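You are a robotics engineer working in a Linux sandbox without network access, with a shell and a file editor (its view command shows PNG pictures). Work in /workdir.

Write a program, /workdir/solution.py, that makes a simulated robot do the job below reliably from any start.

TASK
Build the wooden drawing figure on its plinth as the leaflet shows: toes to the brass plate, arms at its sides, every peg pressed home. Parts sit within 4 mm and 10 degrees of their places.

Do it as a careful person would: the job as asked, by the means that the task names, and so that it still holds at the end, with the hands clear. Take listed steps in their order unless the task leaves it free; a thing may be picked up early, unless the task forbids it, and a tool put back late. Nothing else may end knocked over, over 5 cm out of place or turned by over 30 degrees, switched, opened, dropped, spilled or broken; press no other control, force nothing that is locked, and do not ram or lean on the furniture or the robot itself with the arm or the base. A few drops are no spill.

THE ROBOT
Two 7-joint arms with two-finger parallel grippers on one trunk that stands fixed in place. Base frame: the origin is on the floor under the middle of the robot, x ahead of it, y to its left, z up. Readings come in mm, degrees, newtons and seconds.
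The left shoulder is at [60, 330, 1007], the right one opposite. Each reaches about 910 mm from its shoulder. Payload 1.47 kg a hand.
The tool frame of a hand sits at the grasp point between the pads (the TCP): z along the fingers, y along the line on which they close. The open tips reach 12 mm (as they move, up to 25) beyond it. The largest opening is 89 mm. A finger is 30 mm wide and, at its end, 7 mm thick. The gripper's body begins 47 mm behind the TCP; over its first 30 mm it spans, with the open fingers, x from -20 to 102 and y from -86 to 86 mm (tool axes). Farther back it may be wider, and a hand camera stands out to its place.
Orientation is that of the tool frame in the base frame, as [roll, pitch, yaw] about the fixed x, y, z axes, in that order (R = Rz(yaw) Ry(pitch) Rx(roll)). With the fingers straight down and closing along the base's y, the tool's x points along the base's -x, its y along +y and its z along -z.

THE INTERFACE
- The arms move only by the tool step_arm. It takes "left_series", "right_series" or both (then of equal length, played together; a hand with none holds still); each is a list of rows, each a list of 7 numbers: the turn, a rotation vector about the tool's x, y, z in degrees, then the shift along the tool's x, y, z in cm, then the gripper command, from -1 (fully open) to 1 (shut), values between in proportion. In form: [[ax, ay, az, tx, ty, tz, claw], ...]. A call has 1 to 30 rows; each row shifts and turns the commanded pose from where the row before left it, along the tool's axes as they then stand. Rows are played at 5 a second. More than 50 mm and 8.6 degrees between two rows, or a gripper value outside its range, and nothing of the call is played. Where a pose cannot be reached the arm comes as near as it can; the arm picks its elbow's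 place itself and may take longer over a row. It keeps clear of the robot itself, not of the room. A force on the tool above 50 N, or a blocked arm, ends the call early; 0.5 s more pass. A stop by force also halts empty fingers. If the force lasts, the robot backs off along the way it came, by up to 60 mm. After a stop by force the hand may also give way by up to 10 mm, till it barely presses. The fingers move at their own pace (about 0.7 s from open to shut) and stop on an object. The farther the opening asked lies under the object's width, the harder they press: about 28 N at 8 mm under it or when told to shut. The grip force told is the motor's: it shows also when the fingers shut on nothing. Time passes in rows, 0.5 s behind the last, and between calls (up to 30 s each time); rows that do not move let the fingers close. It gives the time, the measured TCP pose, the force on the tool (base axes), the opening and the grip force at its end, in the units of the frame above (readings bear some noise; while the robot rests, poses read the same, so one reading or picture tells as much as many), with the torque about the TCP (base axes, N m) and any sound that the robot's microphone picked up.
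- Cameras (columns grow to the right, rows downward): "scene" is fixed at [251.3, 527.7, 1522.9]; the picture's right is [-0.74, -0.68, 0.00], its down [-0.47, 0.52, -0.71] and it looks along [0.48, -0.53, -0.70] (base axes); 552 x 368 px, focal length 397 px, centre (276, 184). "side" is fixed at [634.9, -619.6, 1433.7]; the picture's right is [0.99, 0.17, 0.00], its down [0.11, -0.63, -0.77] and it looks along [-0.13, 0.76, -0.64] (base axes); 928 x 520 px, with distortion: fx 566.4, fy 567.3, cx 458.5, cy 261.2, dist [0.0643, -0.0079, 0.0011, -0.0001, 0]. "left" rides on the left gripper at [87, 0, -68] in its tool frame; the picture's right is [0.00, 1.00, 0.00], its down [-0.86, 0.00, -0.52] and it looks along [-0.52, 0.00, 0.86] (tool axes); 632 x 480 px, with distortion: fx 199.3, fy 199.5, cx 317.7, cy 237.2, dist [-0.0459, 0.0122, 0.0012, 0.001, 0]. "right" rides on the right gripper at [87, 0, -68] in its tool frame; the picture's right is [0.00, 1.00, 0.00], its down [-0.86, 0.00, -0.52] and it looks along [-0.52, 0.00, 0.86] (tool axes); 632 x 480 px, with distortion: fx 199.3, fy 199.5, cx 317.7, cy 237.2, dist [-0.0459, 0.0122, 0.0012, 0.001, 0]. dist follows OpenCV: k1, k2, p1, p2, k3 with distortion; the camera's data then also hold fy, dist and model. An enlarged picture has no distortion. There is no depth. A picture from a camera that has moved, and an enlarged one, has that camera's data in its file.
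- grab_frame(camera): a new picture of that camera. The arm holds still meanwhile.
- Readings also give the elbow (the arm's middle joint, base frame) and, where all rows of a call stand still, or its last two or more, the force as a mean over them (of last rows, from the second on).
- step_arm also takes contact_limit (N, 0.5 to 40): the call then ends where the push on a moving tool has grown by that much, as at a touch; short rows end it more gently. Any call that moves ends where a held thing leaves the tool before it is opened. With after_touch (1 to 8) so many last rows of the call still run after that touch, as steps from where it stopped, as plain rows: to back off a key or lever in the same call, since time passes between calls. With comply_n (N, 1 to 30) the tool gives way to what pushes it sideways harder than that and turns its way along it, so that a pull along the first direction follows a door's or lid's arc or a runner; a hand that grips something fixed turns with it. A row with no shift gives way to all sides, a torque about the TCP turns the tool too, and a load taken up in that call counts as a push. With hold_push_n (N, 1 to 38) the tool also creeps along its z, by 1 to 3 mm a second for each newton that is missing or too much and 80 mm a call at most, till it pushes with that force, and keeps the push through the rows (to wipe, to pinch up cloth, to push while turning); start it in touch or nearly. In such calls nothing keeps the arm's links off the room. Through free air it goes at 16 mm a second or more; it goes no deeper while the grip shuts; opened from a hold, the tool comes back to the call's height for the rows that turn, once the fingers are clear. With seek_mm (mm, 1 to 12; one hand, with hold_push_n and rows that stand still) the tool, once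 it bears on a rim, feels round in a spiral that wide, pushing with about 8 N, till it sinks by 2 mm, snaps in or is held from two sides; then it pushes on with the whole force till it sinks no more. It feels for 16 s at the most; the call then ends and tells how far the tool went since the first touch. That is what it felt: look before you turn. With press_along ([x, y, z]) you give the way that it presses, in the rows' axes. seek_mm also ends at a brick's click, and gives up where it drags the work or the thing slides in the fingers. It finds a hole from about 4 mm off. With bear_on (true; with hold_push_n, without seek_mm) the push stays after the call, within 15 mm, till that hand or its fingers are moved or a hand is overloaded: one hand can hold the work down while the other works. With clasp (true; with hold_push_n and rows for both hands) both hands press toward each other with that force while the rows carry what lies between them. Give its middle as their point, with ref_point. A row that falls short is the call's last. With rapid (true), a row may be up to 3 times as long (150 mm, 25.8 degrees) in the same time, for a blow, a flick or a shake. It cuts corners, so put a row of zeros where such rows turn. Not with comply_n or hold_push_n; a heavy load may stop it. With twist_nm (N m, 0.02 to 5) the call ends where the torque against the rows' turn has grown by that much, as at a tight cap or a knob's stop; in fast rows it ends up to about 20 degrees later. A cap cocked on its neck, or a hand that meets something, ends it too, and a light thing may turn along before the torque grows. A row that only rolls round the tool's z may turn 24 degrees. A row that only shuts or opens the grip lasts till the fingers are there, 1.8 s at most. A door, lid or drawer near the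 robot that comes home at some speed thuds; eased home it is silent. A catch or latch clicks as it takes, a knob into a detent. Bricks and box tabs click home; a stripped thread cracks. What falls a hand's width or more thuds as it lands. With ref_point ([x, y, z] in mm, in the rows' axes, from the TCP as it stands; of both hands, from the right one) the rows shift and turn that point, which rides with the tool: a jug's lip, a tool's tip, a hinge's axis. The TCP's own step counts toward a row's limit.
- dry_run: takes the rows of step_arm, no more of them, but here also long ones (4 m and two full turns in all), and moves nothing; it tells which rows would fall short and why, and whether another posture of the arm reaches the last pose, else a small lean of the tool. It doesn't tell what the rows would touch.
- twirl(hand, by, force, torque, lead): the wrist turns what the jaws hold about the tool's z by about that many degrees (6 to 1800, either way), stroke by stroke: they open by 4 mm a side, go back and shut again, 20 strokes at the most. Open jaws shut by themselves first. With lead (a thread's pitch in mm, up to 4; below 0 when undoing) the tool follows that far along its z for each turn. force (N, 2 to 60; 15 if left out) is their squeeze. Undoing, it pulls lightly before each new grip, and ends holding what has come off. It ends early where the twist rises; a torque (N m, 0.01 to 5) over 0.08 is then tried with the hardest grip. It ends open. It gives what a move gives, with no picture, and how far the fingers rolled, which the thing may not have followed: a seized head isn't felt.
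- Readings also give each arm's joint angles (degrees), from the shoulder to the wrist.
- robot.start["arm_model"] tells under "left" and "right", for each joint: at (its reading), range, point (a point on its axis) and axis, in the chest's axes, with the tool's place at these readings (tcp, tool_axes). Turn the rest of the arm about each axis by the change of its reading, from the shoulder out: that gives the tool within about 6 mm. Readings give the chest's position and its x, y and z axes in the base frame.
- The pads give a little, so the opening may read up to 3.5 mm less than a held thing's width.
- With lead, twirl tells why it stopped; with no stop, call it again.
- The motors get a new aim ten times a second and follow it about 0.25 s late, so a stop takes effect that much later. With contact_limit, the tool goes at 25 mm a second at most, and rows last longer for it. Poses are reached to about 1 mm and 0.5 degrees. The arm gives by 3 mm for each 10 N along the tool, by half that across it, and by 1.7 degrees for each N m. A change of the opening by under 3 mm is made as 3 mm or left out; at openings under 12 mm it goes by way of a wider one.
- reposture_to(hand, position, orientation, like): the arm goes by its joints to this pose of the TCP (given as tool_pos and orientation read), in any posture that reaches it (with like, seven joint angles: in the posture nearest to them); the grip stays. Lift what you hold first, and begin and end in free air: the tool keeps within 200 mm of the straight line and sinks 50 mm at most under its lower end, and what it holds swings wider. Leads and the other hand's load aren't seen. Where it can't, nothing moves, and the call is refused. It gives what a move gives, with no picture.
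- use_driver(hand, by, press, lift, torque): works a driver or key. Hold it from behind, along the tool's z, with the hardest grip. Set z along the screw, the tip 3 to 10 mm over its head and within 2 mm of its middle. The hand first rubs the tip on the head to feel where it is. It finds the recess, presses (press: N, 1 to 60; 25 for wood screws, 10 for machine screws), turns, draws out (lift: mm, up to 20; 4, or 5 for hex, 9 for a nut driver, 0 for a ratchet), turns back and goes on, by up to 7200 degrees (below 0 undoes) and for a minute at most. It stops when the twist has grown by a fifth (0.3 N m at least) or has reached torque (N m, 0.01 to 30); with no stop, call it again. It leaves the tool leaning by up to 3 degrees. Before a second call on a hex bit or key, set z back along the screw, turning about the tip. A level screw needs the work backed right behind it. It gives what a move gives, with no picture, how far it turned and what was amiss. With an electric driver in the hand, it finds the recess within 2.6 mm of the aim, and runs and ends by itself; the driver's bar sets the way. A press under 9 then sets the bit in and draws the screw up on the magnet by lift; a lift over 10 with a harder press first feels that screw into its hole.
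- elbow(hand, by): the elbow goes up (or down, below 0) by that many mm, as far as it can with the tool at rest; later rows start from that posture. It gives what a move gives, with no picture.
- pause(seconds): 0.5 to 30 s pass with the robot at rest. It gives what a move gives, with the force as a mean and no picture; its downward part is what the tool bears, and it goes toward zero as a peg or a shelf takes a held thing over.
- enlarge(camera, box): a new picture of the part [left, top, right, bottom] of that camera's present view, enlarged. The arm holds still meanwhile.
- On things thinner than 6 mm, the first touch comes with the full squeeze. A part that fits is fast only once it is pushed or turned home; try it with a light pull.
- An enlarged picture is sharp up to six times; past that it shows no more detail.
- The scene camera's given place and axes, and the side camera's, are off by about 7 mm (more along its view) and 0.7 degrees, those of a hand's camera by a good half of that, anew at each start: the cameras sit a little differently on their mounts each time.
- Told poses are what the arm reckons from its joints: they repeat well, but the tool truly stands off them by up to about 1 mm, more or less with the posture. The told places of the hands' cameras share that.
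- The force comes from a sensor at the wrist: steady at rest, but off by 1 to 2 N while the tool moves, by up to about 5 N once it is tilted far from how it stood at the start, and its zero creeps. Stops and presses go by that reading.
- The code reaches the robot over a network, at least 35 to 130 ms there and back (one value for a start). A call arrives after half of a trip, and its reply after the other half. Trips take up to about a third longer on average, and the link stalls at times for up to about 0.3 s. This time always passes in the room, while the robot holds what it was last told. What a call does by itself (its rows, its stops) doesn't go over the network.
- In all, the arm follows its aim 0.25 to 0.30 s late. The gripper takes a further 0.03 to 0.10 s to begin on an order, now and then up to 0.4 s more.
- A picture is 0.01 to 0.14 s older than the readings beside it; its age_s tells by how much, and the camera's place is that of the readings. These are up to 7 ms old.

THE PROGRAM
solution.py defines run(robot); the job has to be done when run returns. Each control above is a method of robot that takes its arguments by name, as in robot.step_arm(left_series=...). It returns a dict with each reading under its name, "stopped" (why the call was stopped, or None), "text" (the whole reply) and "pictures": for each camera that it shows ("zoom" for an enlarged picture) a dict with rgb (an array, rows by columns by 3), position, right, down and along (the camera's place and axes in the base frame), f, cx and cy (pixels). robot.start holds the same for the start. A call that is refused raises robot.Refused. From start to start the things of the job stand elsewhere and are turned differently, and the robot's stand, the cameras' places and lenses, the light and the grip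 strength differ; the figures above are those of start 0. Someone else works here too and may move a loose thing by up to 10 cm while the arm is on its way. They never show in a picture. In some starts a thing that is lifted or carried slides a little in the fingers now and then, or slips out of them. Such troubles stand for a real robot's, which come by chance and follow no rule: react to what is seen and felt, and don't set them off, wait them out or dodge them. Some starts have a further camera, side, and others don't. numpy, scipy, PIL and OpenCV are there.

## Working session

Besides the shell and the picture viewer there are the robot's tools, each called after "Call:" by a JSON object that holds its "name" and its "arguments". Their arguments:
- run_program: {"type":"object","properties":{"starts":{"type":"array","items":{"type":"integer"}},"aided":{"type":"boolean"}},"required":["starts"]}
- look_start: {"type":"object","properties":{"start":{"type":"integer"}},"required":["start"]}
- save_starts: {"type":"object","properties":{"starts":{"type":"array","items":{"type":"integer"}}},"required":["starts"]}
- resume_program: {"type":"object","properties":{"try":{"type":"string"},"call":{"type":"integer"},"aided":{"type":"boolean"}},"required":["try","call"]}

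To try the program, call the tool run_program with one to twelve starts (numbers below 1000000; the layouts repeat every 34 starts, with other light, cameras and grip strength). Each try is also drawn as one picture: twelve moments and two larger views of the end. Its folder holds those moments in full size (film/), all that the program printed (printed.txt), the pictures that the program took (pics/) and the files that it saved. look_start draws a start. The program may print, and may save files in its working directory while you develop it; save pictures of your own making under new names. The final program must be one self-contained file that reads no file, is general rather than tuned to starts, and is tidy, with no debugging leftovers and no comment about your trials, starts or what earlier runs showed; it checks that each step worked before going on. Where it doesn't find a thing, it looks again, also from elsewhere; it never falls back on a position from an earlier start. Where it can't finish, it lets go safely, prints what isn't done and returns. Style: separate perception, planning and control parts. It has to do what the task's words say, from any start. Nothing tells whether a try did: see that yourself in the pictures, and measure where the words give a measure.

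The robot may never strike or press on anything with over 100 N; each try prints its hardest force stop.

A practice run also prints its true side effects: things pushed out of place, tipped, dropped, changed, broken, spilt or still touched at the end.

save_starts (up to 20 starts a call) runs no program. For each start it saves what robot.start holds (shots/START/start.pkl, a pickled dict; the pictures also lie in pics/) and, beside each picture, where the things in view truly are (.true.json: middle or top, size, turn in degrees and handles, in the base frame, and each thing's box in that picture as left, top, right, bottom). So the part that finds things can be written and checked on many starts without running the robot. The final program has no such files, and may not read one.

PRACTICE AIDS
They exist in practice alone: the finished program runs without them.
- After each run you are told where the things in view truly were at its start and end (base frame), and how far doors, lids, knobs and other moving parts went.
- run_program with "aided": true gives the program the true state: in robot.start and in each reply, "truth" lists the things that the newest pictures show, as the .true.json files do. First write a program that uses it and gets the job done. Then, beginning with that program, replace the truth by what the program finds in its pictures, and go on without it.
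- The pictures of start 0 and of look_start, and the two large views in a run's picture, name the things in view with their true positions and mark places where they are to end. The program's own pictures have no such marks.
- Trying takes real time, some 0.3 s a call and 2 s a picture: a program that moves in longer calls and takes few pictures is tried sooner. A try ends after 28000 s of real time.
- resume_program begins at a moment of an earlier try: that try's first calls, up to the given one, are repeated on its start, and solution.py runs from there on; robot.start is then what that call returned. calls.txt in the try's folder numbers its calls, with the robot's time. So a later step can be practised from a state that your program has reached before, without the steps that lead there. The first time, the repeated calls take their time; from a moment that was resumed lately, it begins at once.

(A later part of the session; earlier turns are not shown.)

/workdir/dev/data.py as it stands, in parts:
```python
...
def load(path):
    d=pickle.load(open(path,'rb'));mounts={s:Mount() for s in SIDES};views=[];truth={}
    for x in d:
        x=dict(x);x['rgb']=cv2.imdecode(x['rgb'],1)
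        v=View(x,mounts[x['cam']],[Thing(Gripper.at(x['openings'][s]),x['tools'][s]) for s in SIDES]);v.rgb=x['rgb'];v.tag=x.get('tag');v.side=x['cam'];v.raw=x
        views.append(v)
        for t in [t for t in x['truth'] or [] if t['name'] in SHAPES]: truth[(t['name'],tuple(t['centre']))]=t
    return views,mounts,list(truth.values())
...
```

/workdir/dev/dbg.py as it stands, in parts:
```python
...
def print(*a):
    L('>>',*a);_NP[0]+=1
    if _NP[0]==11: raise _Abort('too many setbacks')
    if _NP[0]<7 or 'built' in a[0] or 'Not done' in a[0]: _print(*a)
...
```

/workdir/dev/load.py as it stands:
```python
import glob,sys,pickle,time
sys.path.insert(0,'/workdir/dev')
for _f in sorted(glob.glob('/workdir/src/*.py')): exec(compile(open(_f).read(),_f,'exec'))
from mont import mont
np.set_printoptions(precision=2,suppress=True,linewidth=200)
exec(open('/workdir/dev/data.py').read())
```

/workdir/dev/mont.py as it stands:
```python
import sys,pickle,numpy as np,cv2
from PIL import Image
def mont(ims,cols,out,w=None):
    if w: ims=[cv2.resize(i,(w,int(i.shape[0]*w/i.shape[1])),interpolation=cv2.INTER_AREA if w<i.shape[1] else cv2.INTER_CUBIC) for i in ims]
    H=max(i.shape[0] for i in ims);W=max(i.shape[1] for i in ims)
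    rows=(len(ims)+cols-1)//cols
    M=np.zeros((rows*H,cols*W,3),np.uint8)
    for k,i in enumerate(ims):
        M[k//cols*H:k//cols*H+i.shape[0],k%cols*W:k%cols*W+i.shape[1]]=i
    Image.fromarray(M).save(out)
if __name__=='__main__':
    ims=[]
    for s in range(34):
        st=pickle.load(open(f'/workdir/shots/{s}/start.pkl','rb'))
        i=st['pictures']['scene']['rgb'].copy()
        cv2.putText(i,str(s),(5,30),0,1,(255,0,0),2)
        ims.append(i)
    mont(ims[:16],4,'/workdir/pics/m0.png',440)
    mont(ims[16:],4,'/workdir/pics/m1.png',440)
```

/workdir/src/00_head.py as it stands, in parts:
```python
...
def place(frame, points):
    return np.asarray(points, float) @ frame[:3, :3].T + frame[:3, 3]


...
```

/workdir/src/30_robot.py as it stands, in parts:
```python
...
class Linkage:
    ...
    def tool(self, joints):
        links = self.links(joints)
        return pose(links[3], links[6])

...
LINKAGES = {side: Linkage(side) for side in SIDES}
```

Call:
{"name": "run_program", "arguments": {"starts": [2069,2070,2071,2072,2073,2074,2075,2076,2077,2078]}}

```text
start 2069: the program ran to its end; ended at 1324 s after 1051 calls; force stops 0; side effects: none; picture: runs/050_start2069/film.png
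truly, at the start (base frame, mm): figure plinth middle [605.0, -6.0, 749.0], turned -88.0 degrees; wooden pelvis middle [542.0, -156.0, 770.0], turned -87.0 degrees; wooden arm middle [608.0, -164.0, 840.0], turned 93.0 degrees; wooden arm middle [611.0, -222.0, 840.0], turned -87.0 degrees; wooden foot middle [487.0, 138.0, 764.0], turned 102.0 degrees; wooden shin middle [565.0, 220.0, 785.0], turned -90.0 degrees; wooden thigh middle [620.0, 220.0, 786.0], turned -90.0 degrees; wooden foot middle [489.0, 80.0, 750.0], turned -100.0 degrees; wooden shin middle [620.0, 140.0, 785.0], turned -90.0 degrees; wooden thigh middle [560.0, 280.0, 752.0], turned 66.0 degrees; waist ball middle [483.0, -144.0, 763.0], turned -87.0 degrees; wooden chest piece middle [546.0, -241.0, 784.0], turned -87.0 degrees; wooden neck middle [486.0, -199.0, 760.0], turned -87.0 degrees; wooden head middle [489.0, -254.0, 771.0], turned -87.0 degrees; leg board middle [565.0, 180.0, 748.0], turned -90.0 degrees; trunk board middle [544.0, -196.0, 821.0], turned -87.0 degrees
truly, at the end (base frame, mm): figure plinth middle [605.0, -7.0, 749.0], turned -88.0 degrees; wooden pelvis middle [605.0, -7.0, 923.0], turned 92.0 degrees; wooden arm middle [604.0, 23.0, 956.0], turned 91.0 degrees; wooden arm middle [606.0, -36.0, 956.0], turned -89.0 degrees; wooden foot middle [595.0, -23.0, 765.0], turned -88.0 degrees; wooden shin middle [606.0, -23.0, 808.0], turned -119.0 degrees; wooden thigh middle [606.0, -23.0, 873.0], turned -118.0 degrees; wooden foot middle [594.0, 9.0, 765.0], turned -89.0 degrees; wooden shin middle [605.0, 9.0, 808.0], turned -178.0 degrees; wooden thigh middle [605.0, 10.0, 873.0], turned -40.0 degrees; waist ball middle [605.0, -7.0, 950.0], turned -13.0 degrees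; wooden chest piece middle [605.0, -7.0, 991.0], turned -88.0 degrees; wooden neck middle [605.0, -7.0, 1022.0], turned -85.0 degrees; wooden head middle [605.0, -7.0, 1048.0], turned -131.0 degrees; trunk board middle [545.0, -196.0, 821.0], turned -88.0 degrees
The figure is built.

start 2070: the program ran to its end; ended at 1466 s after 1167 calls; force stops 0; side effects: none; picture: runs/050_start2070/film.png
truly, at the start (base frame, mm): figure plinth middle [599.0, 56.0, 749.0], turned -89.0 degrees; wooden pelvis middle [573.0, -105.0, 770.0], turned -90.0 degrees; wooden arm middle [639.0, -116.0, 840.0], turned 90.0 degrees; wooden arm middle [638.0, -175.0, 840.0], turned -90.0 degrees; wooden foot middle [506.0, 270.0, 764.0], turned -90.0 degrees; wooden shin middle [565.0, 270.0, 785.0], turned -90.0 degrees; wooden thigh middle [668.0, 258.0, 752.0], turned -21.0 degrees; wooden foot middle [499.0, 340.0, 749.0], turned -33.0 degrees; wooden shin middle [620.0, 190.0, 785.0], turned -90.0 degrees; wooden thigh middle [565.0, 190.0, 786.0], turned -90.0 degrees; waist ball middle [515.0, -89.0, 763.0], turned -90.0 degrees; wooden chest piece middle [616.0, -254.0, 754.0], turned 82.0 degrees; wooden neck middle [468.0, -134.0, 747.0], turned -90.0 degrees; wooden head middle [514.0, -199.0, 771.0], turned -90.0 degrees; trunk board middle [573.0, -145.0, 821.0], turned -90.0 degrees; leg board middle [565.0, 230.0, 748.0], turned -90.0 degrees
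truly, at the end (base frame, mm): figure plinth middle [599.0, 56.0, 749.0], turned -89.0 degrees; wooden pelvis middle [599.0, 56.0, 923.0], turned -89.0 degrees; wooden arm middle [599.0, 86.0, 956.0], turned 90.0 degrees; wooden arm middle [599.0, 26.0, 956.0], turned -89.0 degrees; wooden foot middle [588.0, 40.0, 765.0], turned -90.0 degrees; wooden shin middle [599.0, 40.0, 808.0], turned -104.0 degrees; wooden thigh middle [599.0, 72.0, 873.0], turned -42.0 degrees; wooden foot middle [588.0, 71.0, 765.0], turned -88.0 degrees; wooden shin middle [599.0, 72.0, 808.0], turned -119.0 degrees; wooden thigh middle [599.0, 40.0, 873.0], turned -104.0 degrees; waist ball middle [599.0, 56.0, 950.0], turned -59.0 degrees; wooden chest piece middle [599.0, 56.0, 991.0], turned -89.0 degrees; wooden neck middle [599.0, 56.0, 1022.0], turned -82.0 degrees; wooden head middle [599.0, 56.0, 1048.0], turned -76.0 degrees; leg board middle [565.0, 230.0, 748.0], turned -90.0 degrees
The figure is built.

start 2071: the program ran to its end; ended at 1544 s after 1154 calls; force stops 0; side effects: none; picture: runs/050_start2071/film.png
truly, at the start (base frame, mm): figure plinth middle [707.0, -84.0, 749.0], turned -87.0 degrees; wooden pelvis middle [665.0, -210.0, 770.0], turned -90.0 degrees; wooden arm middle [731.0, -220.0, 840.0], turned 90.0 degrees; wooden arm middle [731.0, -280.0, 840.0], turned -90.0 degrees; wooden foot middle [558.0, 86.0, 749.0], turned 124.0 degrees; wooden shin middle [662.0, 212.0, 766.0], turned -19.0 degrees; wooden thigh middle [720.0, 170.0, 786.0], turned -90.0 degrees; wooden foot middle [619.0, 227.0, 750.0], turned 118.0 degrees; wooden shin middle [720.0, 90.0, 785.0], turned -90.0 degrees; wooden thigh middle [550.0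, 152.0, 752.0], turned 164.0 degrees; waist ball middle [607.0, -195.0, 763.0], turned -90.0 degrees; wooden chest piece middle [665.0, -295.0, 784.0], turned -90.0 degrees; wooden neck middle [561.0, -261.0, 747.0], turned 170.0 degrees; wooden head middle [607.0, -305.0, 771.0], turned -90.0 degrees; leg board middle [665.0, 130.0, 748.0], turned -90.0 degrees; trunk board middle [665.0, -250.0, 821.0], turned -90.0 degrees
truly, at the end (base frame, mm): figure plinth middle [707.0, -84.0, 749.0], turned -87.0 degrees; wooden pelvis middle [707.0, -84.0, 923.0], turned 93.0 degrees; wooden arm middle [705.0, -54.0, 956.0], turned 94.0 degrees; wooden arm middle [709.0, -114.0, 956.0], turned -87.0 degrees; wooden foot middle [698.0, -101.0, 765.0], turned -85.0 degrees; wooden shin middle [706.0, -68.0, 808.0], turned -13.0 degrees; wooden thigh middle [708.0, -100.0, 873.0], turned -117.0 degrees; wooden foot middle [696.0, -69.0, 765.0], turned -87.0 degrees; wooden shin middle [708.0, -100.0, 808.0], turned -100.0 degrees; wooden thigh middle [706.0, -68.0, 873.0], turned 104.0 degrees; waist ball middle [707.0, -84.0, 950.0], turned 169.0 degrees; wooden chest piece middle [707.0, -84.0, 991.0], turned -86.0 degrees; wooden neck middle [707.0, -84.0, 1022.0], turned 167.0 degrees; wooden head middle [707.0, -85.0, 1048.0], turned -72.0 degrees
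The figure is built.

start 2072: the program ran to its end; ended at 1621 s after 1252 calls; force stops 0; side effects: none; picture: runs/050_start2072/film.png
truly, at the start (base frame, mm): figure plinth middle [617.0, 2.0, 749.0], turned 9.0 degrees; wooden pelvis middle [613.0, -162.0, 770.0], turned -87.0 degrees; wooden arm middle [679.0, -169.0, 840.0], turned 93.0 degrees; wooden arm middle [682.0, -228.0, 840.0], turned -87.0 degrees; wooden foot middle [556.0, 220.0, 764.0], turned -90.0 degrees; wooden shin middle [513.0, 268.0, 749.0], turned 145.0 degrees; wooden thigh middle [670.0, 220.0, 786.0], turned -90.0 degrees; wooden foot middle [556.0, 140.0, 764.0], turned -90.0 degrees; wooden shin middle [670.0, 140.0, 785.0], turned -90.0 degrees; wooden thigh middle [615.0, 140.0, 786.0], turned -90.0 degrees; waist ball middle [514.0, -137.0, 751.0], turned -162.0 degrees; wooden chest piece middle [731.0, -271.0, 761.0], turned -77.0 degrees; wooden neck middle [557.0, -205.0, 760.0], turned -87.0 degrees; wooden head middle [560.0, -260.0, 771.0], turned -87.0 degrees; leg board middle [615.0, 180.0, 748.0], turned -90.0 degrees; trunk board middle [615.0, -202.0, 821.0], turned -87.0 degrees
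truly, at the end (base frame, mm): figure plinth middle [617.0, 3.0, 749.0], turned 9.0 degrees; wooden pelvis middle [617.0, 3.0, 923.0], turned 9.0 degrees; wooden arm middle [647.0, 8.0, 956.0], turned 10.0 degrees; wooden arm middle [588.0, -2.0, 956.0], turned -170.0 degrees; wooden foot middle [634.0, -6.0, 765.0], turned 7.0 degrees; wooden shin middle [601.0, 0.0, 808.0], turned 138.0 degrees; wooden thigh middle [601.0, 0.0, 873.0], turned -36.0 degrees; wooden foot middle [603.0, -11.0, 765.0], turned 9.0 degrees; wooden shin middle [633.0, 5.0, 808.0], turned -110.0 degrees; wooden thigh middle [633.0, 5.0, 873.0], turned -111.0 degrees; waist ball middle [617.0, 3.0, 950.0], turned 151.0 degrees; wooden chest piece middle [617.0, 3.0, 991.0], turned -170.0 degrees; wooden neck middle [617.0, 3.0, 1022.0], turned -50.0 degrees; wooden head middle [617.0, 2.0, 1048.0], turned -52.0 degrees
waist ball: the left hand was held up: stopped in row 8 (left hand): the arm was blocked (arm near the robot's body); the commanded pose is now the measured one
The figure is built.

start 2073: the program ran to its end; ended at 1370 s after 1079 calls; force stops 0; side effects: none; picture: runs/050_start2073/film.png
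truly, at the start (base frame, mm): figure plinth middle [659.0, 34.0, 749.0], turned -86.0 degrees; wooden pelvis middle [624.0, -112.0, 770.0], turned -86.0 degrees; wooden arm middle [691.0, -119.0, 840.0], turned 94.0 degrees; wooden arm middle [694.0, -178.0, 840.0], turned -86.0 degrees; wooden foot middle [510.0, 306.0, 749.0], turned -74.0 degrees; wooden shin middle [607.0, 271.0, 785.0], turned -93.0 degrees; wooden thigh middle [662.0, 268.0, 786.0], turned -93.0 degrees; wooden foot middle [544.0, 194.0, 764.0], turned -93.0 degrees; wooden shin middle [517.0, 136.0, 749.0], turned -143.0 degrees; wooden thigh middle [603.0, 191.0, 786.0], turned -93.0 degrees; waist ball middle [590.0, -56.0, 752.0], turned 48.0 degrees; wooden chest piece middle [663.0, -251.0, 765.0], turned 10.0 degrees; wooden neck middle [569.0, -156.0, 760.0], turned -86.0 degrees; wooden head middle [572.0, -211.0, 771.0], turned -86.0 degrees; trunk board middle [627.0, -152.0, 821.0], turned -86.0 degrees; leg board middle [605.0, 231.0, 748.0], turned -93.0 degrees
truly, at the end (base frame, mm): figure plinth middle [659.0, 34.0, 749.0], turned -86.0 degrees; wooden pelvis middle [659.0, 34.0, 923.0], turned -86.0 degrees; wooden arm middle [657.0, 64.0, 956.0], turned 93.0 degrees; wooden arm middle [660.0, 5.0, 956.0], turned -87.0 degrees; wooden foot middle [647.0, 49.0, 765.0], turned -85.0 degrees; wooden shin middle [660.0, 18.0, 808.0], turned -130.0 degrees; wooden thigh middle [657.0, 50.0, 873.0], turned 169.0 degrees; wooden foot middle [649.0, 17.0, 765.0], turned -85.0 degrees; wooden shin middle [657.0, 50.0, 808.0], turned 154.0 degrees; wooden thigh middle [660.0, 18.0, 873.0], turned -101.0 degrees; waist ball middle [659.0, 34.0, 950.0], turned 4.0 degrees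; wooden chest piece middle [658.0, 34.0, 991.0], turned 94.0 degrees; wooden neck middle [658.0, 34.0, 1022.0], turned -55.0 degrees; wooden head middle [658.0, 34.0, 1048.0], turned -60.0 degrees
The figure is built.

start 2074: the program ran to its end; ended at 1483 s after 1113 calls; force stops 0; side effects: none; picture: runs/050_start2074/film.png
truly, at the start (base frame, mm): figure plinth middle [665.0, 15.0, 749.0], turned -86.0 degrees; wooden pelvis middle [628.0, -139.0, 770.0], turned -90.0 degrees; wooden arm middle [694.0, -149.0, 840.0], turned 90.0 degrees; wooden arm middle [695.0, -208.0, 840.0], turned -90.0 degrees; wooden foot middle [556.0, 220.0, 764.0], turned -90.0 degrees; wooden shin middle [518.0, 261.0, 749.0], turned 146.0 degrees; wooden thigh middle [670.0, 220.0, 786.0], turned -90.0 degrees; wooden foot middle [553.0, 82.0, 749.0], turned 21.0 degrees; wooden shin middle [670.0, 140.0, 785.0], turned -90.0 degrees; wooden thigh middle [679.0, 283.0, 752.0], turned 53.0 degrees; waist ball middle [601.0, -33.0, 751.0], turned 106.0 degrees; wooden chest piece middle [629.0, -224.0, 784.0], turned -90.0 degrees; wooden neck middle [571.0, -179.0, 760.0], turned -90.0 degrees; wooden head middle [571.0, -234.0, 771.0], turned -90.0 degrees; trunk board middle [629.0, -179.0, 821.0], turned -90.0 degrees; leg board middle [615.0, 180.0, 748.0], turned -90.0 degrees
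truly, at the end (base frame, mm): figure plinth middle [665.0, 15.0, 749.0], turned -86.0 degrees; wooden pelvis middle [665.0, 15.0, 923.0], turned 94.0 degrees; wooden arm middle [663.0, 45.0, 956.0], turned 95.0 degrees; wooden arm middle [667.0, -15.0, 956.0], turned -86.0 degrees; wooden foot middle [655.0, -2.0, 765.0], turned -86.0 degrees; wooden shin middle [664.0, 31.0, 808.0], turned -29.0 degrees; wooden thigh middle [666.0, -1.0, 873.0], turned -101.0 degrees; wooden foot middle [653.0, 30.0, 765.0], turned -85.0 degrees; wooden shin middle [666.0, -1.0, 808.0], turned -115.0 degrees; wooden thigh middle [664.0, 31.0, 873.0], turned 139.0 degrees; waist ball middle [665.0, 15.0, 950.0], turned 28.0 degrees; wooden chest piece middle [665.0, 15.0, 991.0], turned -86.0 degrees; wooden neck middle [665.0, 15.0, 1022.0], turned -100.0 degrees; wooden head middle [664.0, 15.0, 1048.0], turned -73.0 degrees
The figure is built.

start 2075: the program ran to its end; ended at 1278 s after 1047 calls; force stops 0; side effects: none; picture: runs/050_start2075/film.png
truly, at the start (base frame, mm): figure plinth middle [621.0, -47.0, 749.0], turned 27.0 degrees; wooden pelvis middle [603.0, -204.0, 770.0], turned -83.0 degrees; wooden arm middle [670.0, -206.0, 840.0], turned 97.0 degrees; wooden arm middle [677.0, -265.0, 840.0], turned -83.0 degrees; wooden foot middle [556.0, 170.0, 764.0], turned -90.0 degrees; wooden shin middle [539.0, 251.0, 749.0], turned 175.0 degrees; wooden thigh middle [670.0, 170.0, 786.0], turned -90.0 degrees; wooden foot middle [556.0, 90.0, 764.0], turned -90.0 degrees; wooden shin middle [600.0, 230.0, 749.0], turned 55.0 degrees; wooden thigh middle [692.0, 242.0, 752.0], turned -120.0 degrees; waist ball middle [544.0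, -89.0, 751.0], turned -89.0 degrees; wooden chest piece middle [701.0, -332.0, 765.0], turned 41.0 degrees; wooden neck middle [550.0, -251.0, 760.0], turned -83.0 degrees; wooden head middle [558.0, -306.0, 771.0], turned -83.0 degrees; trunk board middle [608.0, -244.0, 821.0], turned -83.0 degrees; leg board middle [615.0, 130.0, 748.0], turned -90.0 degrees
truly, at the end (base frame, mm): figure plinth middle [621.0, -47.0, 749.0], turned 27.0 degrees; wooden pelvis middle [621.0, -47.0, 923.0], turned 27.0 degrees; wooden arm middle [648.0, -35.0, 956.0], turned 25.0 degrees; wooden arm middle [594.0, -61.0, 956.0], turned -153.0 degrees; wooden foot middle [611.0, -64.0, 765.0], turned 26.0 degrees; wooden shin middle [635.0, -40.0, 808.0], turned -4.0 degrees; wooden thigh middle [635.0, -40.0, 873.0], turned -109.0 degrees; wooden foot middle [640.0, -49.0, 765.0], turned 28.0 degrees; wooden shin middle [607.0, -54.0, 808.0], turned 145.0 degrees; wooden thigh middle [607.0, -54.0, 873.0], turned 162.0 degrees; waist ball middle [621.0, -47.0, 950.0], turned 42.0 degrees; wooden chest piece middle [621.0, -47.0, 991.0], turned -154.0 degrees; wooden neck middle [621.0, -48.0, 1022.0], turned 101.0 degrees; wooden head middle [621.0, -47.0, 1048.0], turned -79.0 degrees
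The figure is built.

start 2076: the program ran to its end; ended at 1387 s after 1112 calls; force stops 0; side effects: none; picture: runs/050_start2076/film.png
truly, at the start (base frame, mm): figure plinth middle [589.0, -20.0, 749.0], turned -103.0 degrees; wooden pelvis middle [567.0, -171.0, 770.0], turned -89.0 degrees; wooden arm middle [634.0, -180.0, 840.0], turned 91.0 degrees; wooden arm middle [635.0, -239.0, 840.0], turned -89.0 degrees; wooden foot middle [480.0, 89.0, 749.0], turned -8.0 degrees; wooden shin middle [611.0, 289.0, 749.0], turned 81.0 degrees; wooden thigh middle [620.0, 220.0, 786.0], turned -90.0 degrees; wooden foot middle [506.0, 140.0, 764.0], turned -90.0 degrees; wooden shin middle [620.0, 140.0, 785.0], turned -90.0 degrees; wooden thigh middle [525.0, 281.0, 752.0], turned 57.0 degrees; waist ball middle [509.0, -157.0, 763.0], turned -89.0 degrees; wooden chest piece middle [692.0, -300.0, 754.0], turned -35.0 degrees; wooden neck middle [510.0, -212.0, 760.0], turned -89.0 degrees; wooden head middle [512.0, -267.0, 771.0], turned -89.0 degrees; trunk board middle [568.0, -211.0, 821.0], turned -89.0 degrees; leg board middle [565.0, 180.0, 748.0], turned -90.0 degrees
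truly, at the end (base frame, mm): figure plinth middle [589.0, -20.0, 749.0], turned -103.0 degrees; wooden pelvis middle [589.0, -20.0, 923.0], turned 78.0 degrees; wooden arm middle [595.0, 9.0, 956.0], turned 77.0 degrees; wooden arm middle [582.0, -50.0, 956.0], turned -103.0 degrees; wooden foot middle [575.0, -33.0, 765.0], turned -104.0 degrees; wooden shin middle [585.0, -36.0, 808.0], turned 67.0 degrees; wooden thigh middle [592.0, -5.0, 873.0], turned -118.0 degrees; wooden foot middle [582.0, -2.0, 765.0], turned -102.0 degrees; wooden shin middle [592.0, -5.0, 808.0], turned -118.0 degrees; wooden thigh middle [585.0, -36.0, 873.0], turned -120.0 degrees; waist ball middle [589.0, -20.0, 950.0], turned 106.0 degrees; wooden chest piece middle [589.0, -20.0, 991.0], turned 78.0 degrees; wooden neck middle [589.0, -20.0, 1022.0], turned 33.0 degrees; wooden head middle [589.0, -20.0, 1048.0], turned -100.0 degrees; trunk board middle [568.0, -211.0, 821.0], turned -89.0 degrees
The figure is built.

start 2077: the program ran to its end; ended at 1976 s after 1511 calls; force stops 0; side effects: none; picture: runs/050_start2077/film.png
truly, at the start (base frame, mm): figure plinth middle [603.0, 95.0, 749.0], turned 86.0 degrees; wooden pelvis middle [592.0, -55.0, 770.0], turned -74.0 degrees; wooden arm middle [658.0, -46.0, 840.0], turned 106.0 degrees; wooden arm middle [675.0, -103.0, 840.0], turned -74.0 degrees; wooden foot middle [556.0, 320.0, 764.0], turned -90.0 degrees; wooden shin middle [510.0, 358.0, 749.0], turned 166.0 degrees; wooden thigh middle [670.0, 320.0, 786.0], turned -90.0 degrees; wooden foot middle [697.0, 381.0, 749.0], turned 40.0 degrees; wooden shin middle [520.0, 194.0, 749.0], turned -155.0 degrees; wooden thigh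 middle [615.0, 240.0, 786.0], turned -90.0 degrees; waist ball middle [532.0, -56.0, 763.0], turned -74.0 degrees; wooden chest piece middle [616.0, -136.0, 784.0], turned -74.0 degrees; wooden neck middle [547.0, -109.0, 760.0], turned -74.0 degrees; wooden head middle [563.0, -162.0, 771.0], turned -74.0 degrees; trunk board middle [603.0, -93.0, 821.0], turned -74.0 degrees; leg board middle [615.0, 280.0, 748.0], turned -90.0 degrees
truly, at the end (base frame, mm): figure plinth middle [603.0, 95.0, 749.0], turned 86.0 degrees; wooden pelvis middle [603.0, 95.0, 923.0], turned -94.0 degrees; wooden arm middle [605.0, 125.0, 956.0], turned 85.0 degrees; wooden arm middle [601.0, 65.0, 956.0], turned -94.0 degrees; wooden foot middle [615.0, 110.0, 765.0], turned 85.0 degrees; wooden shin middle [604.0, 111.0, 808.0], turned -140.0 degrees; wooden thigh middle [602.0, 79.0, 873.0], turned -162.0 degrees; wooden foot middle [613.0, 77.0, 765.0], turned 77.0 degrees; wooden shin middle [602.0, 79.0, 808.0], turned 42.0 degrees; wooden thigh middle [604.0, 111.0, 873.0], turned -109.0 degrees; waist ball middle [603.0, 95.0, 950.0], turned 161.0 degrees; wooden chest piece middle [603.0, 95.0, 991.0], turned -94.0 degrees; wooden neck middle [603.0, 95.0, 1022.0], turned -62.0 degrees; wooden head middle [603.0, 95.0, 1048.0], turned -45.0 degrees
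arm: it is not where it was seen
arm: it is not where it was seen
arm: it is not where it was seen
The figure is built.

start 2078: the program ran to its end; ended at 2888 s after 2243 calls; force stops 0; side effects: fig hips on the floor; picture: runs/050_start2078/film.png
truly, at the start (base frame, mm): figure plinth middle [595.0, -59.0, 749.0], turned -102.0 degrees; wooden pelvis middle [564.0, -212.0, 770.0], turned -87.0 degrees; wooden arm middle [630.0, -219.0, 840.0], turned 93.0 degrees; wooden arm middle [633.0, -278.0, 840.0], turned -87.0 degrees; wooden foot middle [502.0, 174.0, 764.0], turned -89.0 degrees; wooden shin middle [561.0, 175.0, 785.0], turned -89.0 degrees; wooden thigh middle [616.0, 176.0, 786.0], turned -89.0 degrees; wooden foot middle [458.0, 213.0, 749.0], turned 126.0 degrees; wooden shin middle [459.0, 70.0, 749.0], turned -167.0 degrees; wooden thigh middle [620.0, 239.0, 752.0], turned 81.0 degrees; waist ball middle [453.0, -202.0, 755.0], turned -136.0 degrees; wooden chest piece middle [657.0, -366.0, 754.0], turned 115.0 degrees; wooden neck middle [508.0, -254.0, 760.0], turned -87.0 degrees; wooden head middle [510.0, -309.0, 771.0], turned -87.0 degrees; trunk board middle [566.0, -252.0, 821.0], turned -87.0 degrees; leg board middle [562.0, 135.0, 748.0], turned -89.0 degrees
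truly, at the end (base frame, mm): figure plinth middle [595.0, -59.0, 749.0], turned -102.0 degrees; wooden pelvis middle [-300.0, 1130.0, 19.0], turned -154.0 degrees; wooden arm middle [631.0, -219.0, 840.0], turned 93.0 degrees; wooden arm middle [634.0, -278.0, 840.0], turned -87.0 degrees; wooden foot middle [588.0, -41.0, 765.0], turned -101.0 degrees; wooden shin middle [598.0, -43.0, 808.0], turned -118.0 degrees; wooden thigh middle [598.0, -43.0, 873.0], turned -117.0 degrees; wooden foot middle [581.0, -72.0, 765.0], turned -101.0 degrees; wooden shin middle [592.0, -75.0, 808.0], turned 33.0 degrees; wooden thigh middle [592.0, -75.0, 873.0], turned 106.0 degrees; waist ball middle [453.0, -202.0, 755.0], turned -136.0 degrees; wooden chest piece middle [657.0, -366.0, 754.0], turned 115.0 degrees; wooden neck middle [508.0, -254.0, 760.0], turned -87.0 degrees; wooden head middle [511.0, -309.0, 771.0], turned -88.0 degrees; trunk board middle [566.0, -252.0, 821.0], turned -87.0 degrees
pelvis: the right arm was held up: stopped (right hand): the held thing left the tool; the commanded pose is now the measured one
pelvis: it was not found
pelvis: it was not found
pelvis: it was not found
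pelvis: it was not found
pelvis: it was not found
Not done. pelvis: not pressed into its place; waist ball: not pressed into its place; chest: not pressed into its place; neck: not pressed into its place; left arm: not pressed into its place; right arm: not pressed into its place; head: not pressed into its place.
```

```bash
cd /workdir; cat > dev/seq.py <<'EOF'
import sys,json,glob,numpy as np
run,a,b=sys.argv[1],float(sys.argv[2]),float(sys.argv[3])
d='/workdir/runs/'+run
out=[]
for l in open(d+'/calls.txt'):
    p=l.split()
    if a<float(p[1])<b:
        s='%s:%s:%s'%(p[0],p[1],p[3][:4])
        if p[3]=='enlarge':
            j=json.load(open(d+'/pics/%03d_zoom.json'%int(p[0])));s+='%s\n'%np.round(j['position']).astype(int)
        out.append(s)
print(' '.join(out))
EOF
python3 dev/seq.py 050_start2078 700 900
```

```text
Traceback (most recent call last):
  File "/workdir/dev/seq.py", line 10, in <module>
    j=json.load(open(d+'/pics/%03d_zoom.json'%int(p[0])));s+='%s\n'%np.round(j['position']).astype(int)
                ~~~~^^^^^^^^^^^^^^^^^^^^^^^^^^^^^^^^^^^^
FileNotFoundError: [Errno 2] No such file or directory: '/workdir/runs/050_start2078/pics/532_zoom.json'
```

View /workdir/runs/050_start2078/film.png

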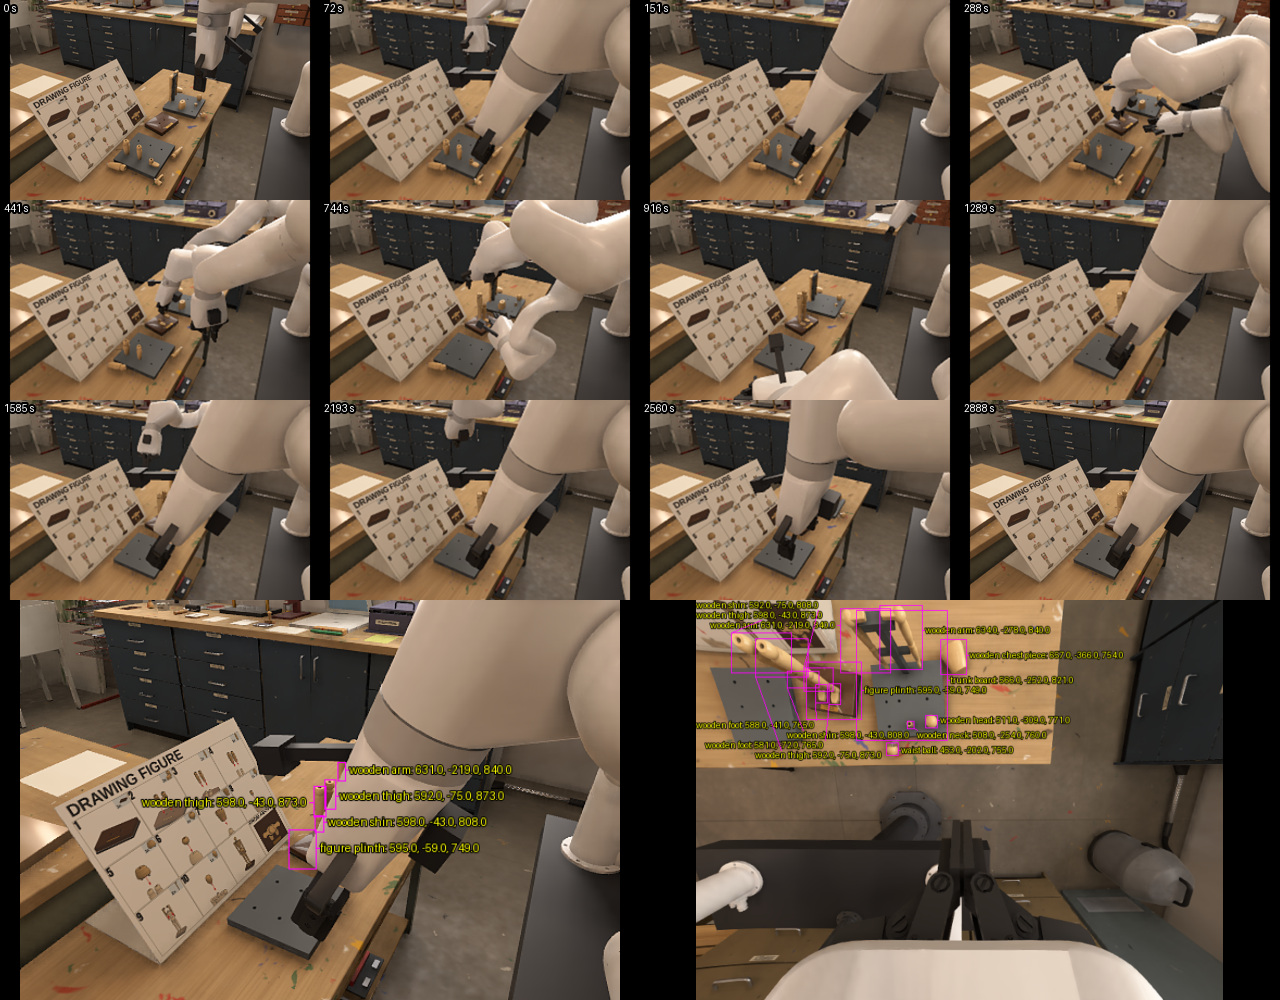

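```bash
cd /workdir; ls runs/050_start2078/pics | grep json | sort -n | awk -F_ '$1>520 && $1<700' | tr '\n' ' '; awk '$2>760 && $2<860' runs/050_start2078/calls.txt | awk '{printf "%s:%s:%s ",$1,$2,substr($4,1,4)} END{print ""}'; grep -c enlarge runs/050_start2078/calls.txt; ls runs/050_start2078/pics | grep -c zoom.json
```

```text
538_zoom.json 539_zoom.json 549_zoom.json 557_zoom.json 572_zoom.json 581_zoom.json 591_zoom.json 603_zoom.json 604_zoom.json 622_zoom.json 628_zoom.json 643_zoom.json 644_zoom.json 646_zoom.json 647_zoom.json 652_zoom.json 663_zoom.json 664_zoom.json 675_zoom.json 686_zoom.json 699_zoom.json 569:761.2:repo 570:762.6:repo 571:763.5:step 572:763.6:enla 573:764.7:step 574:767.8:step 575:769.3:step 576:771.1:step 577:772.3:step 578:772.6:enla 579:777.3:step 580:778.5:repo 581:779.8:repo 582:781.1:repo 583:782.3:repo 584:783.6:repo 585:784.8:repo 586:786.0:repo 587:787.3:repo 588:788.6:repo 589:789.9:repo 590:791.1:repo 591:792.6:step 592:792.7:enla 593:792.9:enla 594:794.3:step 595:794.5:enla 596:794.6:enla 597:796.7:step 598:797.8:step 599:798.8:step 600:800.7:step 601:800.8:enla 602:802.1:repo 603:803.3:repo 604:804.5:repo 605:805.7:repo 606:806.9:repo 607:808.1:repo 608:809.5:repo 609:810.8:repo 610:814.0:step 611:816.0:step 612:816.2:enla 613:816.3:enla 614:817.6:repo 615:818.9:repo 616:820.1:repo 617:821.5:repo 618:822.9:repo 619:824.3:repo 620:825.7:repo 621:827.0:repo 622:827.9:step 623:828.0:enla 624:830.1:step 625:831.2:step 626:833.0:step 627:834.1:step 628:835.1:step 629:836.2:step 630:837.2:step 631:838.7:step 632:839.7:step 633:841.7:step 634:841.8:enla 635:844.4:step 636:846.7:repo 637:848.0:repo 638:849.4:repo 639:851.6:repo 640:852.9:repo 641:854.3:repo 642:855.6:repo 643:856.9:repo 644:858.1:repo 645:859.2:repo 
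263
263
```

```bash
cd /workdir; cat > dev/seq.py <<'EOF'
import sys,json,glob,os,numpy as np
run,a,b=sys.argv[1],float(sys.argv[2]),float(sys.argv[3])
d='/workdir/runs/'+run
pics=iter(sorted(glob.glob(d+'/pics/*_zoom.json'),key=lambda f:int(os.path.basename(f).split('_')[0])))
out=[]
for l in open(d+'/calls.txt'):
    p=l.split();s='%s:%.0f:%s'%(p[0],float(p[1]),p[3][:4])
    if p[3]=='enlarge':
        f=next(pics);s+=' #%s %s\n'%(os.path.basename(f).split('_')[0],np.round(json.load(open(f))['position']).astype(int))
    if a<float(p[1])<b: out.append(s)
print(' '.join(out))
EOF
python3 dev/seq.py 050_start2078 835 960 | cut -c1-330; python3 - <<'EOF'
exec(open('/workdir/dev/load.py').read())
import pickle,glob
# share of carrying time by distance from the table's front and by height
rows=[]
for f in sorted(glob.glob('/workdir/runs/04[17]_start*/dump.pkl')):
    D=pickle.load(open(f,'rb'))
    sc=[e for e in D['events'] if e[0]=='survey'][0][3]
    front=np.mean([p[0,3] for n,p,_ in sc['things'] if 'board' in n])-85
    for t,side,q0,q1,qo,held,q in D['rep']:
        if held:
            p=place(LINKAGES[side].tool((q0+q1)/2),18*Z);rows.append((p[0]-front,p[2]-740,p[1]))
R=np.array(rows);print(len(R))
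print('x from board front',np.percentile(R[:,0],[1,5,10,25,50,75,95]).round())
print('height',np.percentile(R[:,1],[5,25,50,75,95,99]).round())
for lo,hi in ((-999,-55),(-55,0),(0,40),(40,80),(80,999)):
    m=(R[:,0]>lo)&(R[:,0]<=hi);print(lo,hi,round(m.mean(),3),np.median(R[m,1]).round())
EOF
```

```text
628:835:step 629:836:step 630:837:step 631:839:step 632:840:step 633:842:step 634:842:enla #686 [438 -75 928]
 635:844:step 636:847:repo 637:848:repo 638:849:repo 639:852:repo 640:853:repo 641:854:repo 642:856:repo 643:857:repo 644:858:repo 645:859:repo 646:860:step 647:860:enla #699 [ 567 -253 1061]
 648:861:step 649:868:step 650:870:step 651:872:step 652:874:step 653:875:step 654:877:step 655:878:enla #708 [ 567 -250 1015]
 656:879:repo 657:880:step 658:882:repo 659:884:repo 660:885:repo 661:886:repo 662:888:repo 663:890:repo 664:892:repo 665:894:repo 666:894:step 667:894:enla #720 [ 379   87 1056]
 668:896:repo 669:898:repo 670:899:repo 671:901:repo 672:902:repo 673:904:repo 674:905:step 675:905:enla #728 [ 587   91 1108]
 676:906:repo 677:908:repo 678:910:repo 679:911:step 680:911:enla #733 [ 631  328 1077]
 681:912:repo 682:914:repo 683:915:repo 684:916:repo 685:917:step 686:917:enla #740 [ 411  396 1078]
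 687:919:repo 688:920:repo 689:922:repo 690:923:repo 691:925:repo 692:926:repo 693:928:repo 694:929:repo 695:930:step 696:930:enla #750 [ 404  -64 1042]
 697:932:repo 698:933:repo 699:935:repo 700:936:repo 701:938:repo 702:939:repo 703:940:step 704:940:enla #758 [ 661  -48 1080]
 705:942:repo 706:943:repo 707:945:repo 708:946:repo 709:947:repo 710:948:step 711:948:enla #765 [ 640 -333 1063]
 712:949:repo 713:950:repo 714:952:repo 715:954:repo 716:956:repo 717:957:repo 718:958:repo 719:959:step 720:959:enla #774 [ 431 -405 1037]

2235
x from board front [-108.  -44.  -15.   29.   71.  116.  178.]
height [ 69. 131. 199. 280. 407. 583.]
-999 -55 0.035 151.0
-55 0 0.107 165.0
0 40 0.16 166.0
40 80 0.252 196.0
80 999 0.446 224.0
```

```bash
cd /workdir; ls runs/047_start1016/pics | sort -n | tail -1; grep -c REFUSED runs/047_start10*/log.txt; python3 dev/seq.py 050_start2077 150 620 | sed 's/[0-9]*:[0-9]*:repo/r/g; s/[0-9]*:[0-9]*:step/s/g' | cut -c1-150
```

```text
1296_zoom.png
runs/047_start1013/log.txt:0
runs/047_start1014/log.txt:0
runs/047_start1015/log.txt:0
runs/047_start1016/log.txt:0
runs/047_start1017/log.txt:0
runs/047_start1018/log.txt:0
runs/047_start1019/log.txt:0
runs/047_start1020/log.txt:0
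runs/047_start1021/log.txt:0
runs/047_start1022/log.txt:0
runs/047_start1023/log.txt:0
runs/047_start1024/log.txt:0
r r r r s 108:158:enla #128 [637 648 890]
 r r r r s 114:165:enla #135 [411 647 860]
 r r r r s 120:173:enla #142 [751 403 910]
 r r r r r r s 128:182:enla #151 [575 338 859]
 s r r r r r r s 137:194:enla #161 [660 322 895]
 s s s s s 143:202:enla #168 [661 323 888]
 r r r r r r r r s 153:214:enla #179 [512 118 879]
 r r r r r s 160:222:enla #187 [ 463 -134  831]
 r r r r r r r r r r s 172:236:enla #200 [321 111 831]
 s s s 176:241:enla #204 [513 117 857]
 177:241:enla #205 [322 111 831]
 s s s s s s s s 186:251:enla #215 [513 117 895]
 187:251:enla #216 [322 111 831]
 s r r r r r r r r r r s 200:273:enla #230 [724 463 892]
 s s s s s r r r s s s s s r r r r r r r r r r s 225:308:enla #258 [712 447 892]
 r r r r r s 232:315:enla #265 [485 447 862]
 s r r r r r r s 241:328:enla #275 [595 348 880]
 s s s s s 247:336:enla #281 [596 348 865]
 s r r r r r r r r r s 259:354:enla #294 [ 428 -111  914]
 260:354:enla #295 [642  82 956]
 s 262:356:enla #297 [437 -90 889]
 263:356:enla #298 [642  82 956]
 s s s s 268:363:enla #304 [445 -74 875]
 r r r r r r r r r r r r r s 283:383:enla #320 [486  87 858]
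 r r r r r r s 291:392:enla #328 [735 308 893]
 s 293:394:enla #330 [488  82 862]
 294:394:enla #331 [735 308 893]
 r r r r s 300:400:enla #338 [459 325 827]
 s s s 304:407:enla #342 [459 325 827]
 305:407:enla #343 [487  75 843]
 s 307:409:enla #345 [460 325 827]
 308:409:enla #346 [487  90 844]
 s s s s s s s s 317:418:enla #355 [459 325 827]
 318:418:enla #356 [487  90 879]
 s r r r r r r r s 328:433:enla #367 [574 457 886]
 s s s s s 334:442:enla #373 [574 458 887]
 r r r r r r r r r r r r s 348:461:enla #388 [554  38 956]
 r r r r r s 355:468:enla #395 [ 667 -256  871]
 r r s 359:472:enla #400 [ 748 -142 1036]
 s 361:474:enla #402 [555  43 951]
 362:474:enla #403 [ 748 -142 1036]
 r r r r s 368:481:enla #409 [ 539 -253  869]
 s s s s s s s s s s s 380:495:enla #422 [556  43 970]
 381:495:enla #423 [ 539 -253  869]
 s r r r r r r r r s 392:515:enla #434 [598 195 870]
 s s s s s 398:524:enla #441 [599 196 872]
 s r r r r r r r r r s 410:542:enla #453 [ 453 -117  931]
 411:542:enla #454 [552  78 852]
 s 413:543:enla #456 [462 -85 931]
 414:543:enla #457 [552  78 852]
 s s s s 419:549:enla #462 [466 -63 932]
 r r r r r r r r r r r r r r r s s 437:573:enla #481 [585  59 950]
 r r r r s 443:580:enla #488 [496 266 838]
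 r r r s 448:585:enla #493 [687 226 933]
 s s s s s s s s s s s s 461:601:enla #506 [687 226 933]
 462:602:enla #507 [ 585   56 1005]
 s r r r r s 469:617:enla #515 [678 242 961]
 s
```

```bash
cd /workdir; cat > dev/pp.py <<'EOF'
import sys,cv2,numpy as np
run=sys.argv[1];ims=[]
for n in sys.argv[2:]:
    im=cv2.resize(cv2.imread('/workdir/runs/%s/pics/%03d_zoom.png'%(run,int(n))),(421,320),interpolation=cv2.INTER_AREA);cv2.putText(im,n,(5,22),0,.7,(0,255,255),2);ims.append(im)
while len(ims)%3: ims.append(np.zeros_like(ims[0]))
cv2.imwrite('/tmp/o.png',np.vstack([np.hstack(ims[i:i+3]) for i in range(0,len(ims),3)]))
EOF
python3 dev/pp.py 050_start2077 330 331 338 342 343 345 346 355 356
```

```text
(no output)
```

View /tmp/o.png

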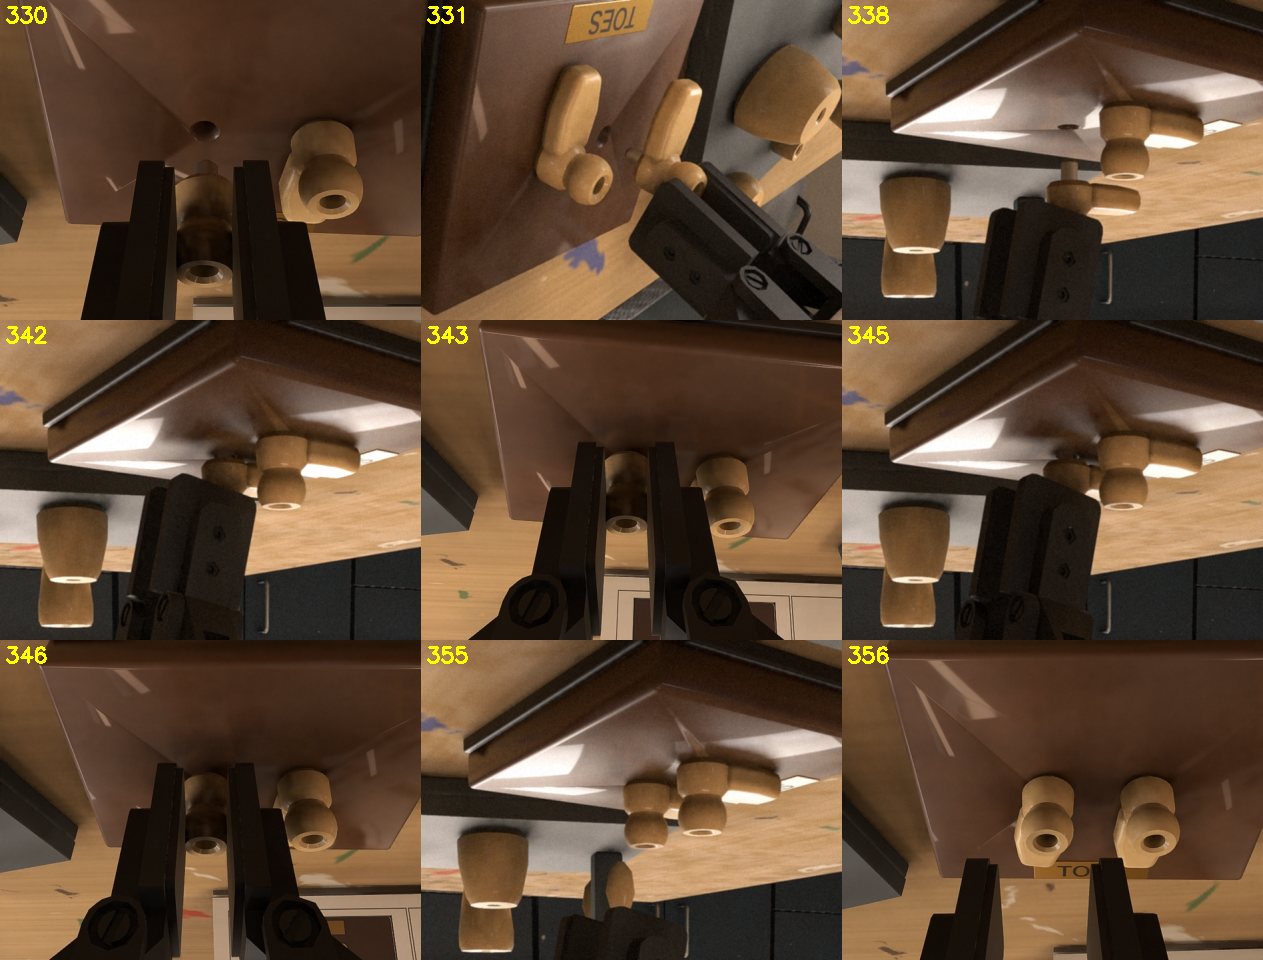

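```bash
cd /workdir; cat dev/load.py; cat > dev/q1.py <<'EOF'
exec(open('/workdir/dev/load.py').read())
import pickle,glob,re,os
NAME={'foot':'wooden foot','arm':'wooden arm','chest':'wooden chest piece'}
for d in sorted(glob.glob('/workdir/runs/04[0-7]_start*')):
    if not os.path.exists(d+'/dump.pkl'): continue
    D=pickle.load(open(d+'/dump.pkl','rb'));V={v['n']:v for v in D['views']}
    L=[l for l in open(d+'/log.txt') if 'STATE' not in l];out=[];known={}
    for i,l in enumerate(L):
        m=re.match(r'\s*\d+ seated (foot|arm|chest) ([\d.]+) \[.*?\] \[(.*?)\] v \[(.*)\]',l)
        if not m: continue
        sq=not any('check' in x and 'recheck' not in x for x in L[i+1:i+2])
        if not sq: continue
        ns=[int(x) for x in m[4].split(',') if x]
        T={}
        for n in range(ns[-1]+1):
            for t in (V[n]['truth'] or []):
                if t['name']=='figure plinth': pl=t
        c=[t for n in ns for t in (V[n]['truth'] or []) if t['name']==NAME[m[1]]]
        if not c: continue
        tools=V[ns[0]]['tools']
        t=min(c,key=lambda t:min(np.linalg.norm(np.array(t['centre'])+(60*Z if m[1]=='arm' else 0)-place(x,18*Z)) for x in tools.values()))
        per=360 if m[1]=='foot' else 180
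        true=(t['yaw']-pl['yaw']+per/2)%per-per/2
        meas=float(m[3].split()[2])
        if abs(meas)>2.9 or abs(true)>2.9: out.append('%s v%s s%.2f meas %.1f true %.0f'%(m[1],ns,float(m[2]),meas,true))
        globals().setdefault('ALL',[]).append((m[1],meas,true))
    if out: print(os.path.basename(d),' | '.join(out))
for k in NAME:
    A=np.array([(m,t) for n,m,t in ALL if n==k]);print(k,len(A),'rms true',A[:,1].std().round(1),'rms err',(A[:,0]-A[:,1]).std().round(1))
EOF
python3 dev/q1.py
```

```text
import glob,sys,pickle,time
sys.path.insert(0,'/workdir/dev')
for _f in sorted(glob.glob('/workdir/src/*.py')): exec(compile(open(_f).read(),_f,'exec'))
from mont import mont
np.set_printoptions(precision=2,suppress=True,linewidth=200)
exec(open('/workdir/dev/data.py').read())
040_start114 arm v[180, 181] s0.76 meas 4.7 true 1 | arm v[182, 183] s0.79 meas 1.6 true -4 | arm v[202, 203] s0.74 meas 4.1 true 0 | arm v[204, 205] s0.73 meas 0.8 true -4
040_start93 arm v[122, 123] s0.65 meas 2.8 true 4
041_start147 foot v[54, 55] s0.72 meas -4.1 true 0 | foot v[56, 57] s0.78 meas 3.4 true 4
041_start148 arm v[202, 203] s0.73 meas 3.3 true -3 | arm v[204, 205] s0.72 meas -1.1 true -6
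foot 74 rms true 0.7 rms err 0.8
arm 74 rms true 1.4 rms err 1.7
chest 35 rms true 0.8 rms err 0.7
```

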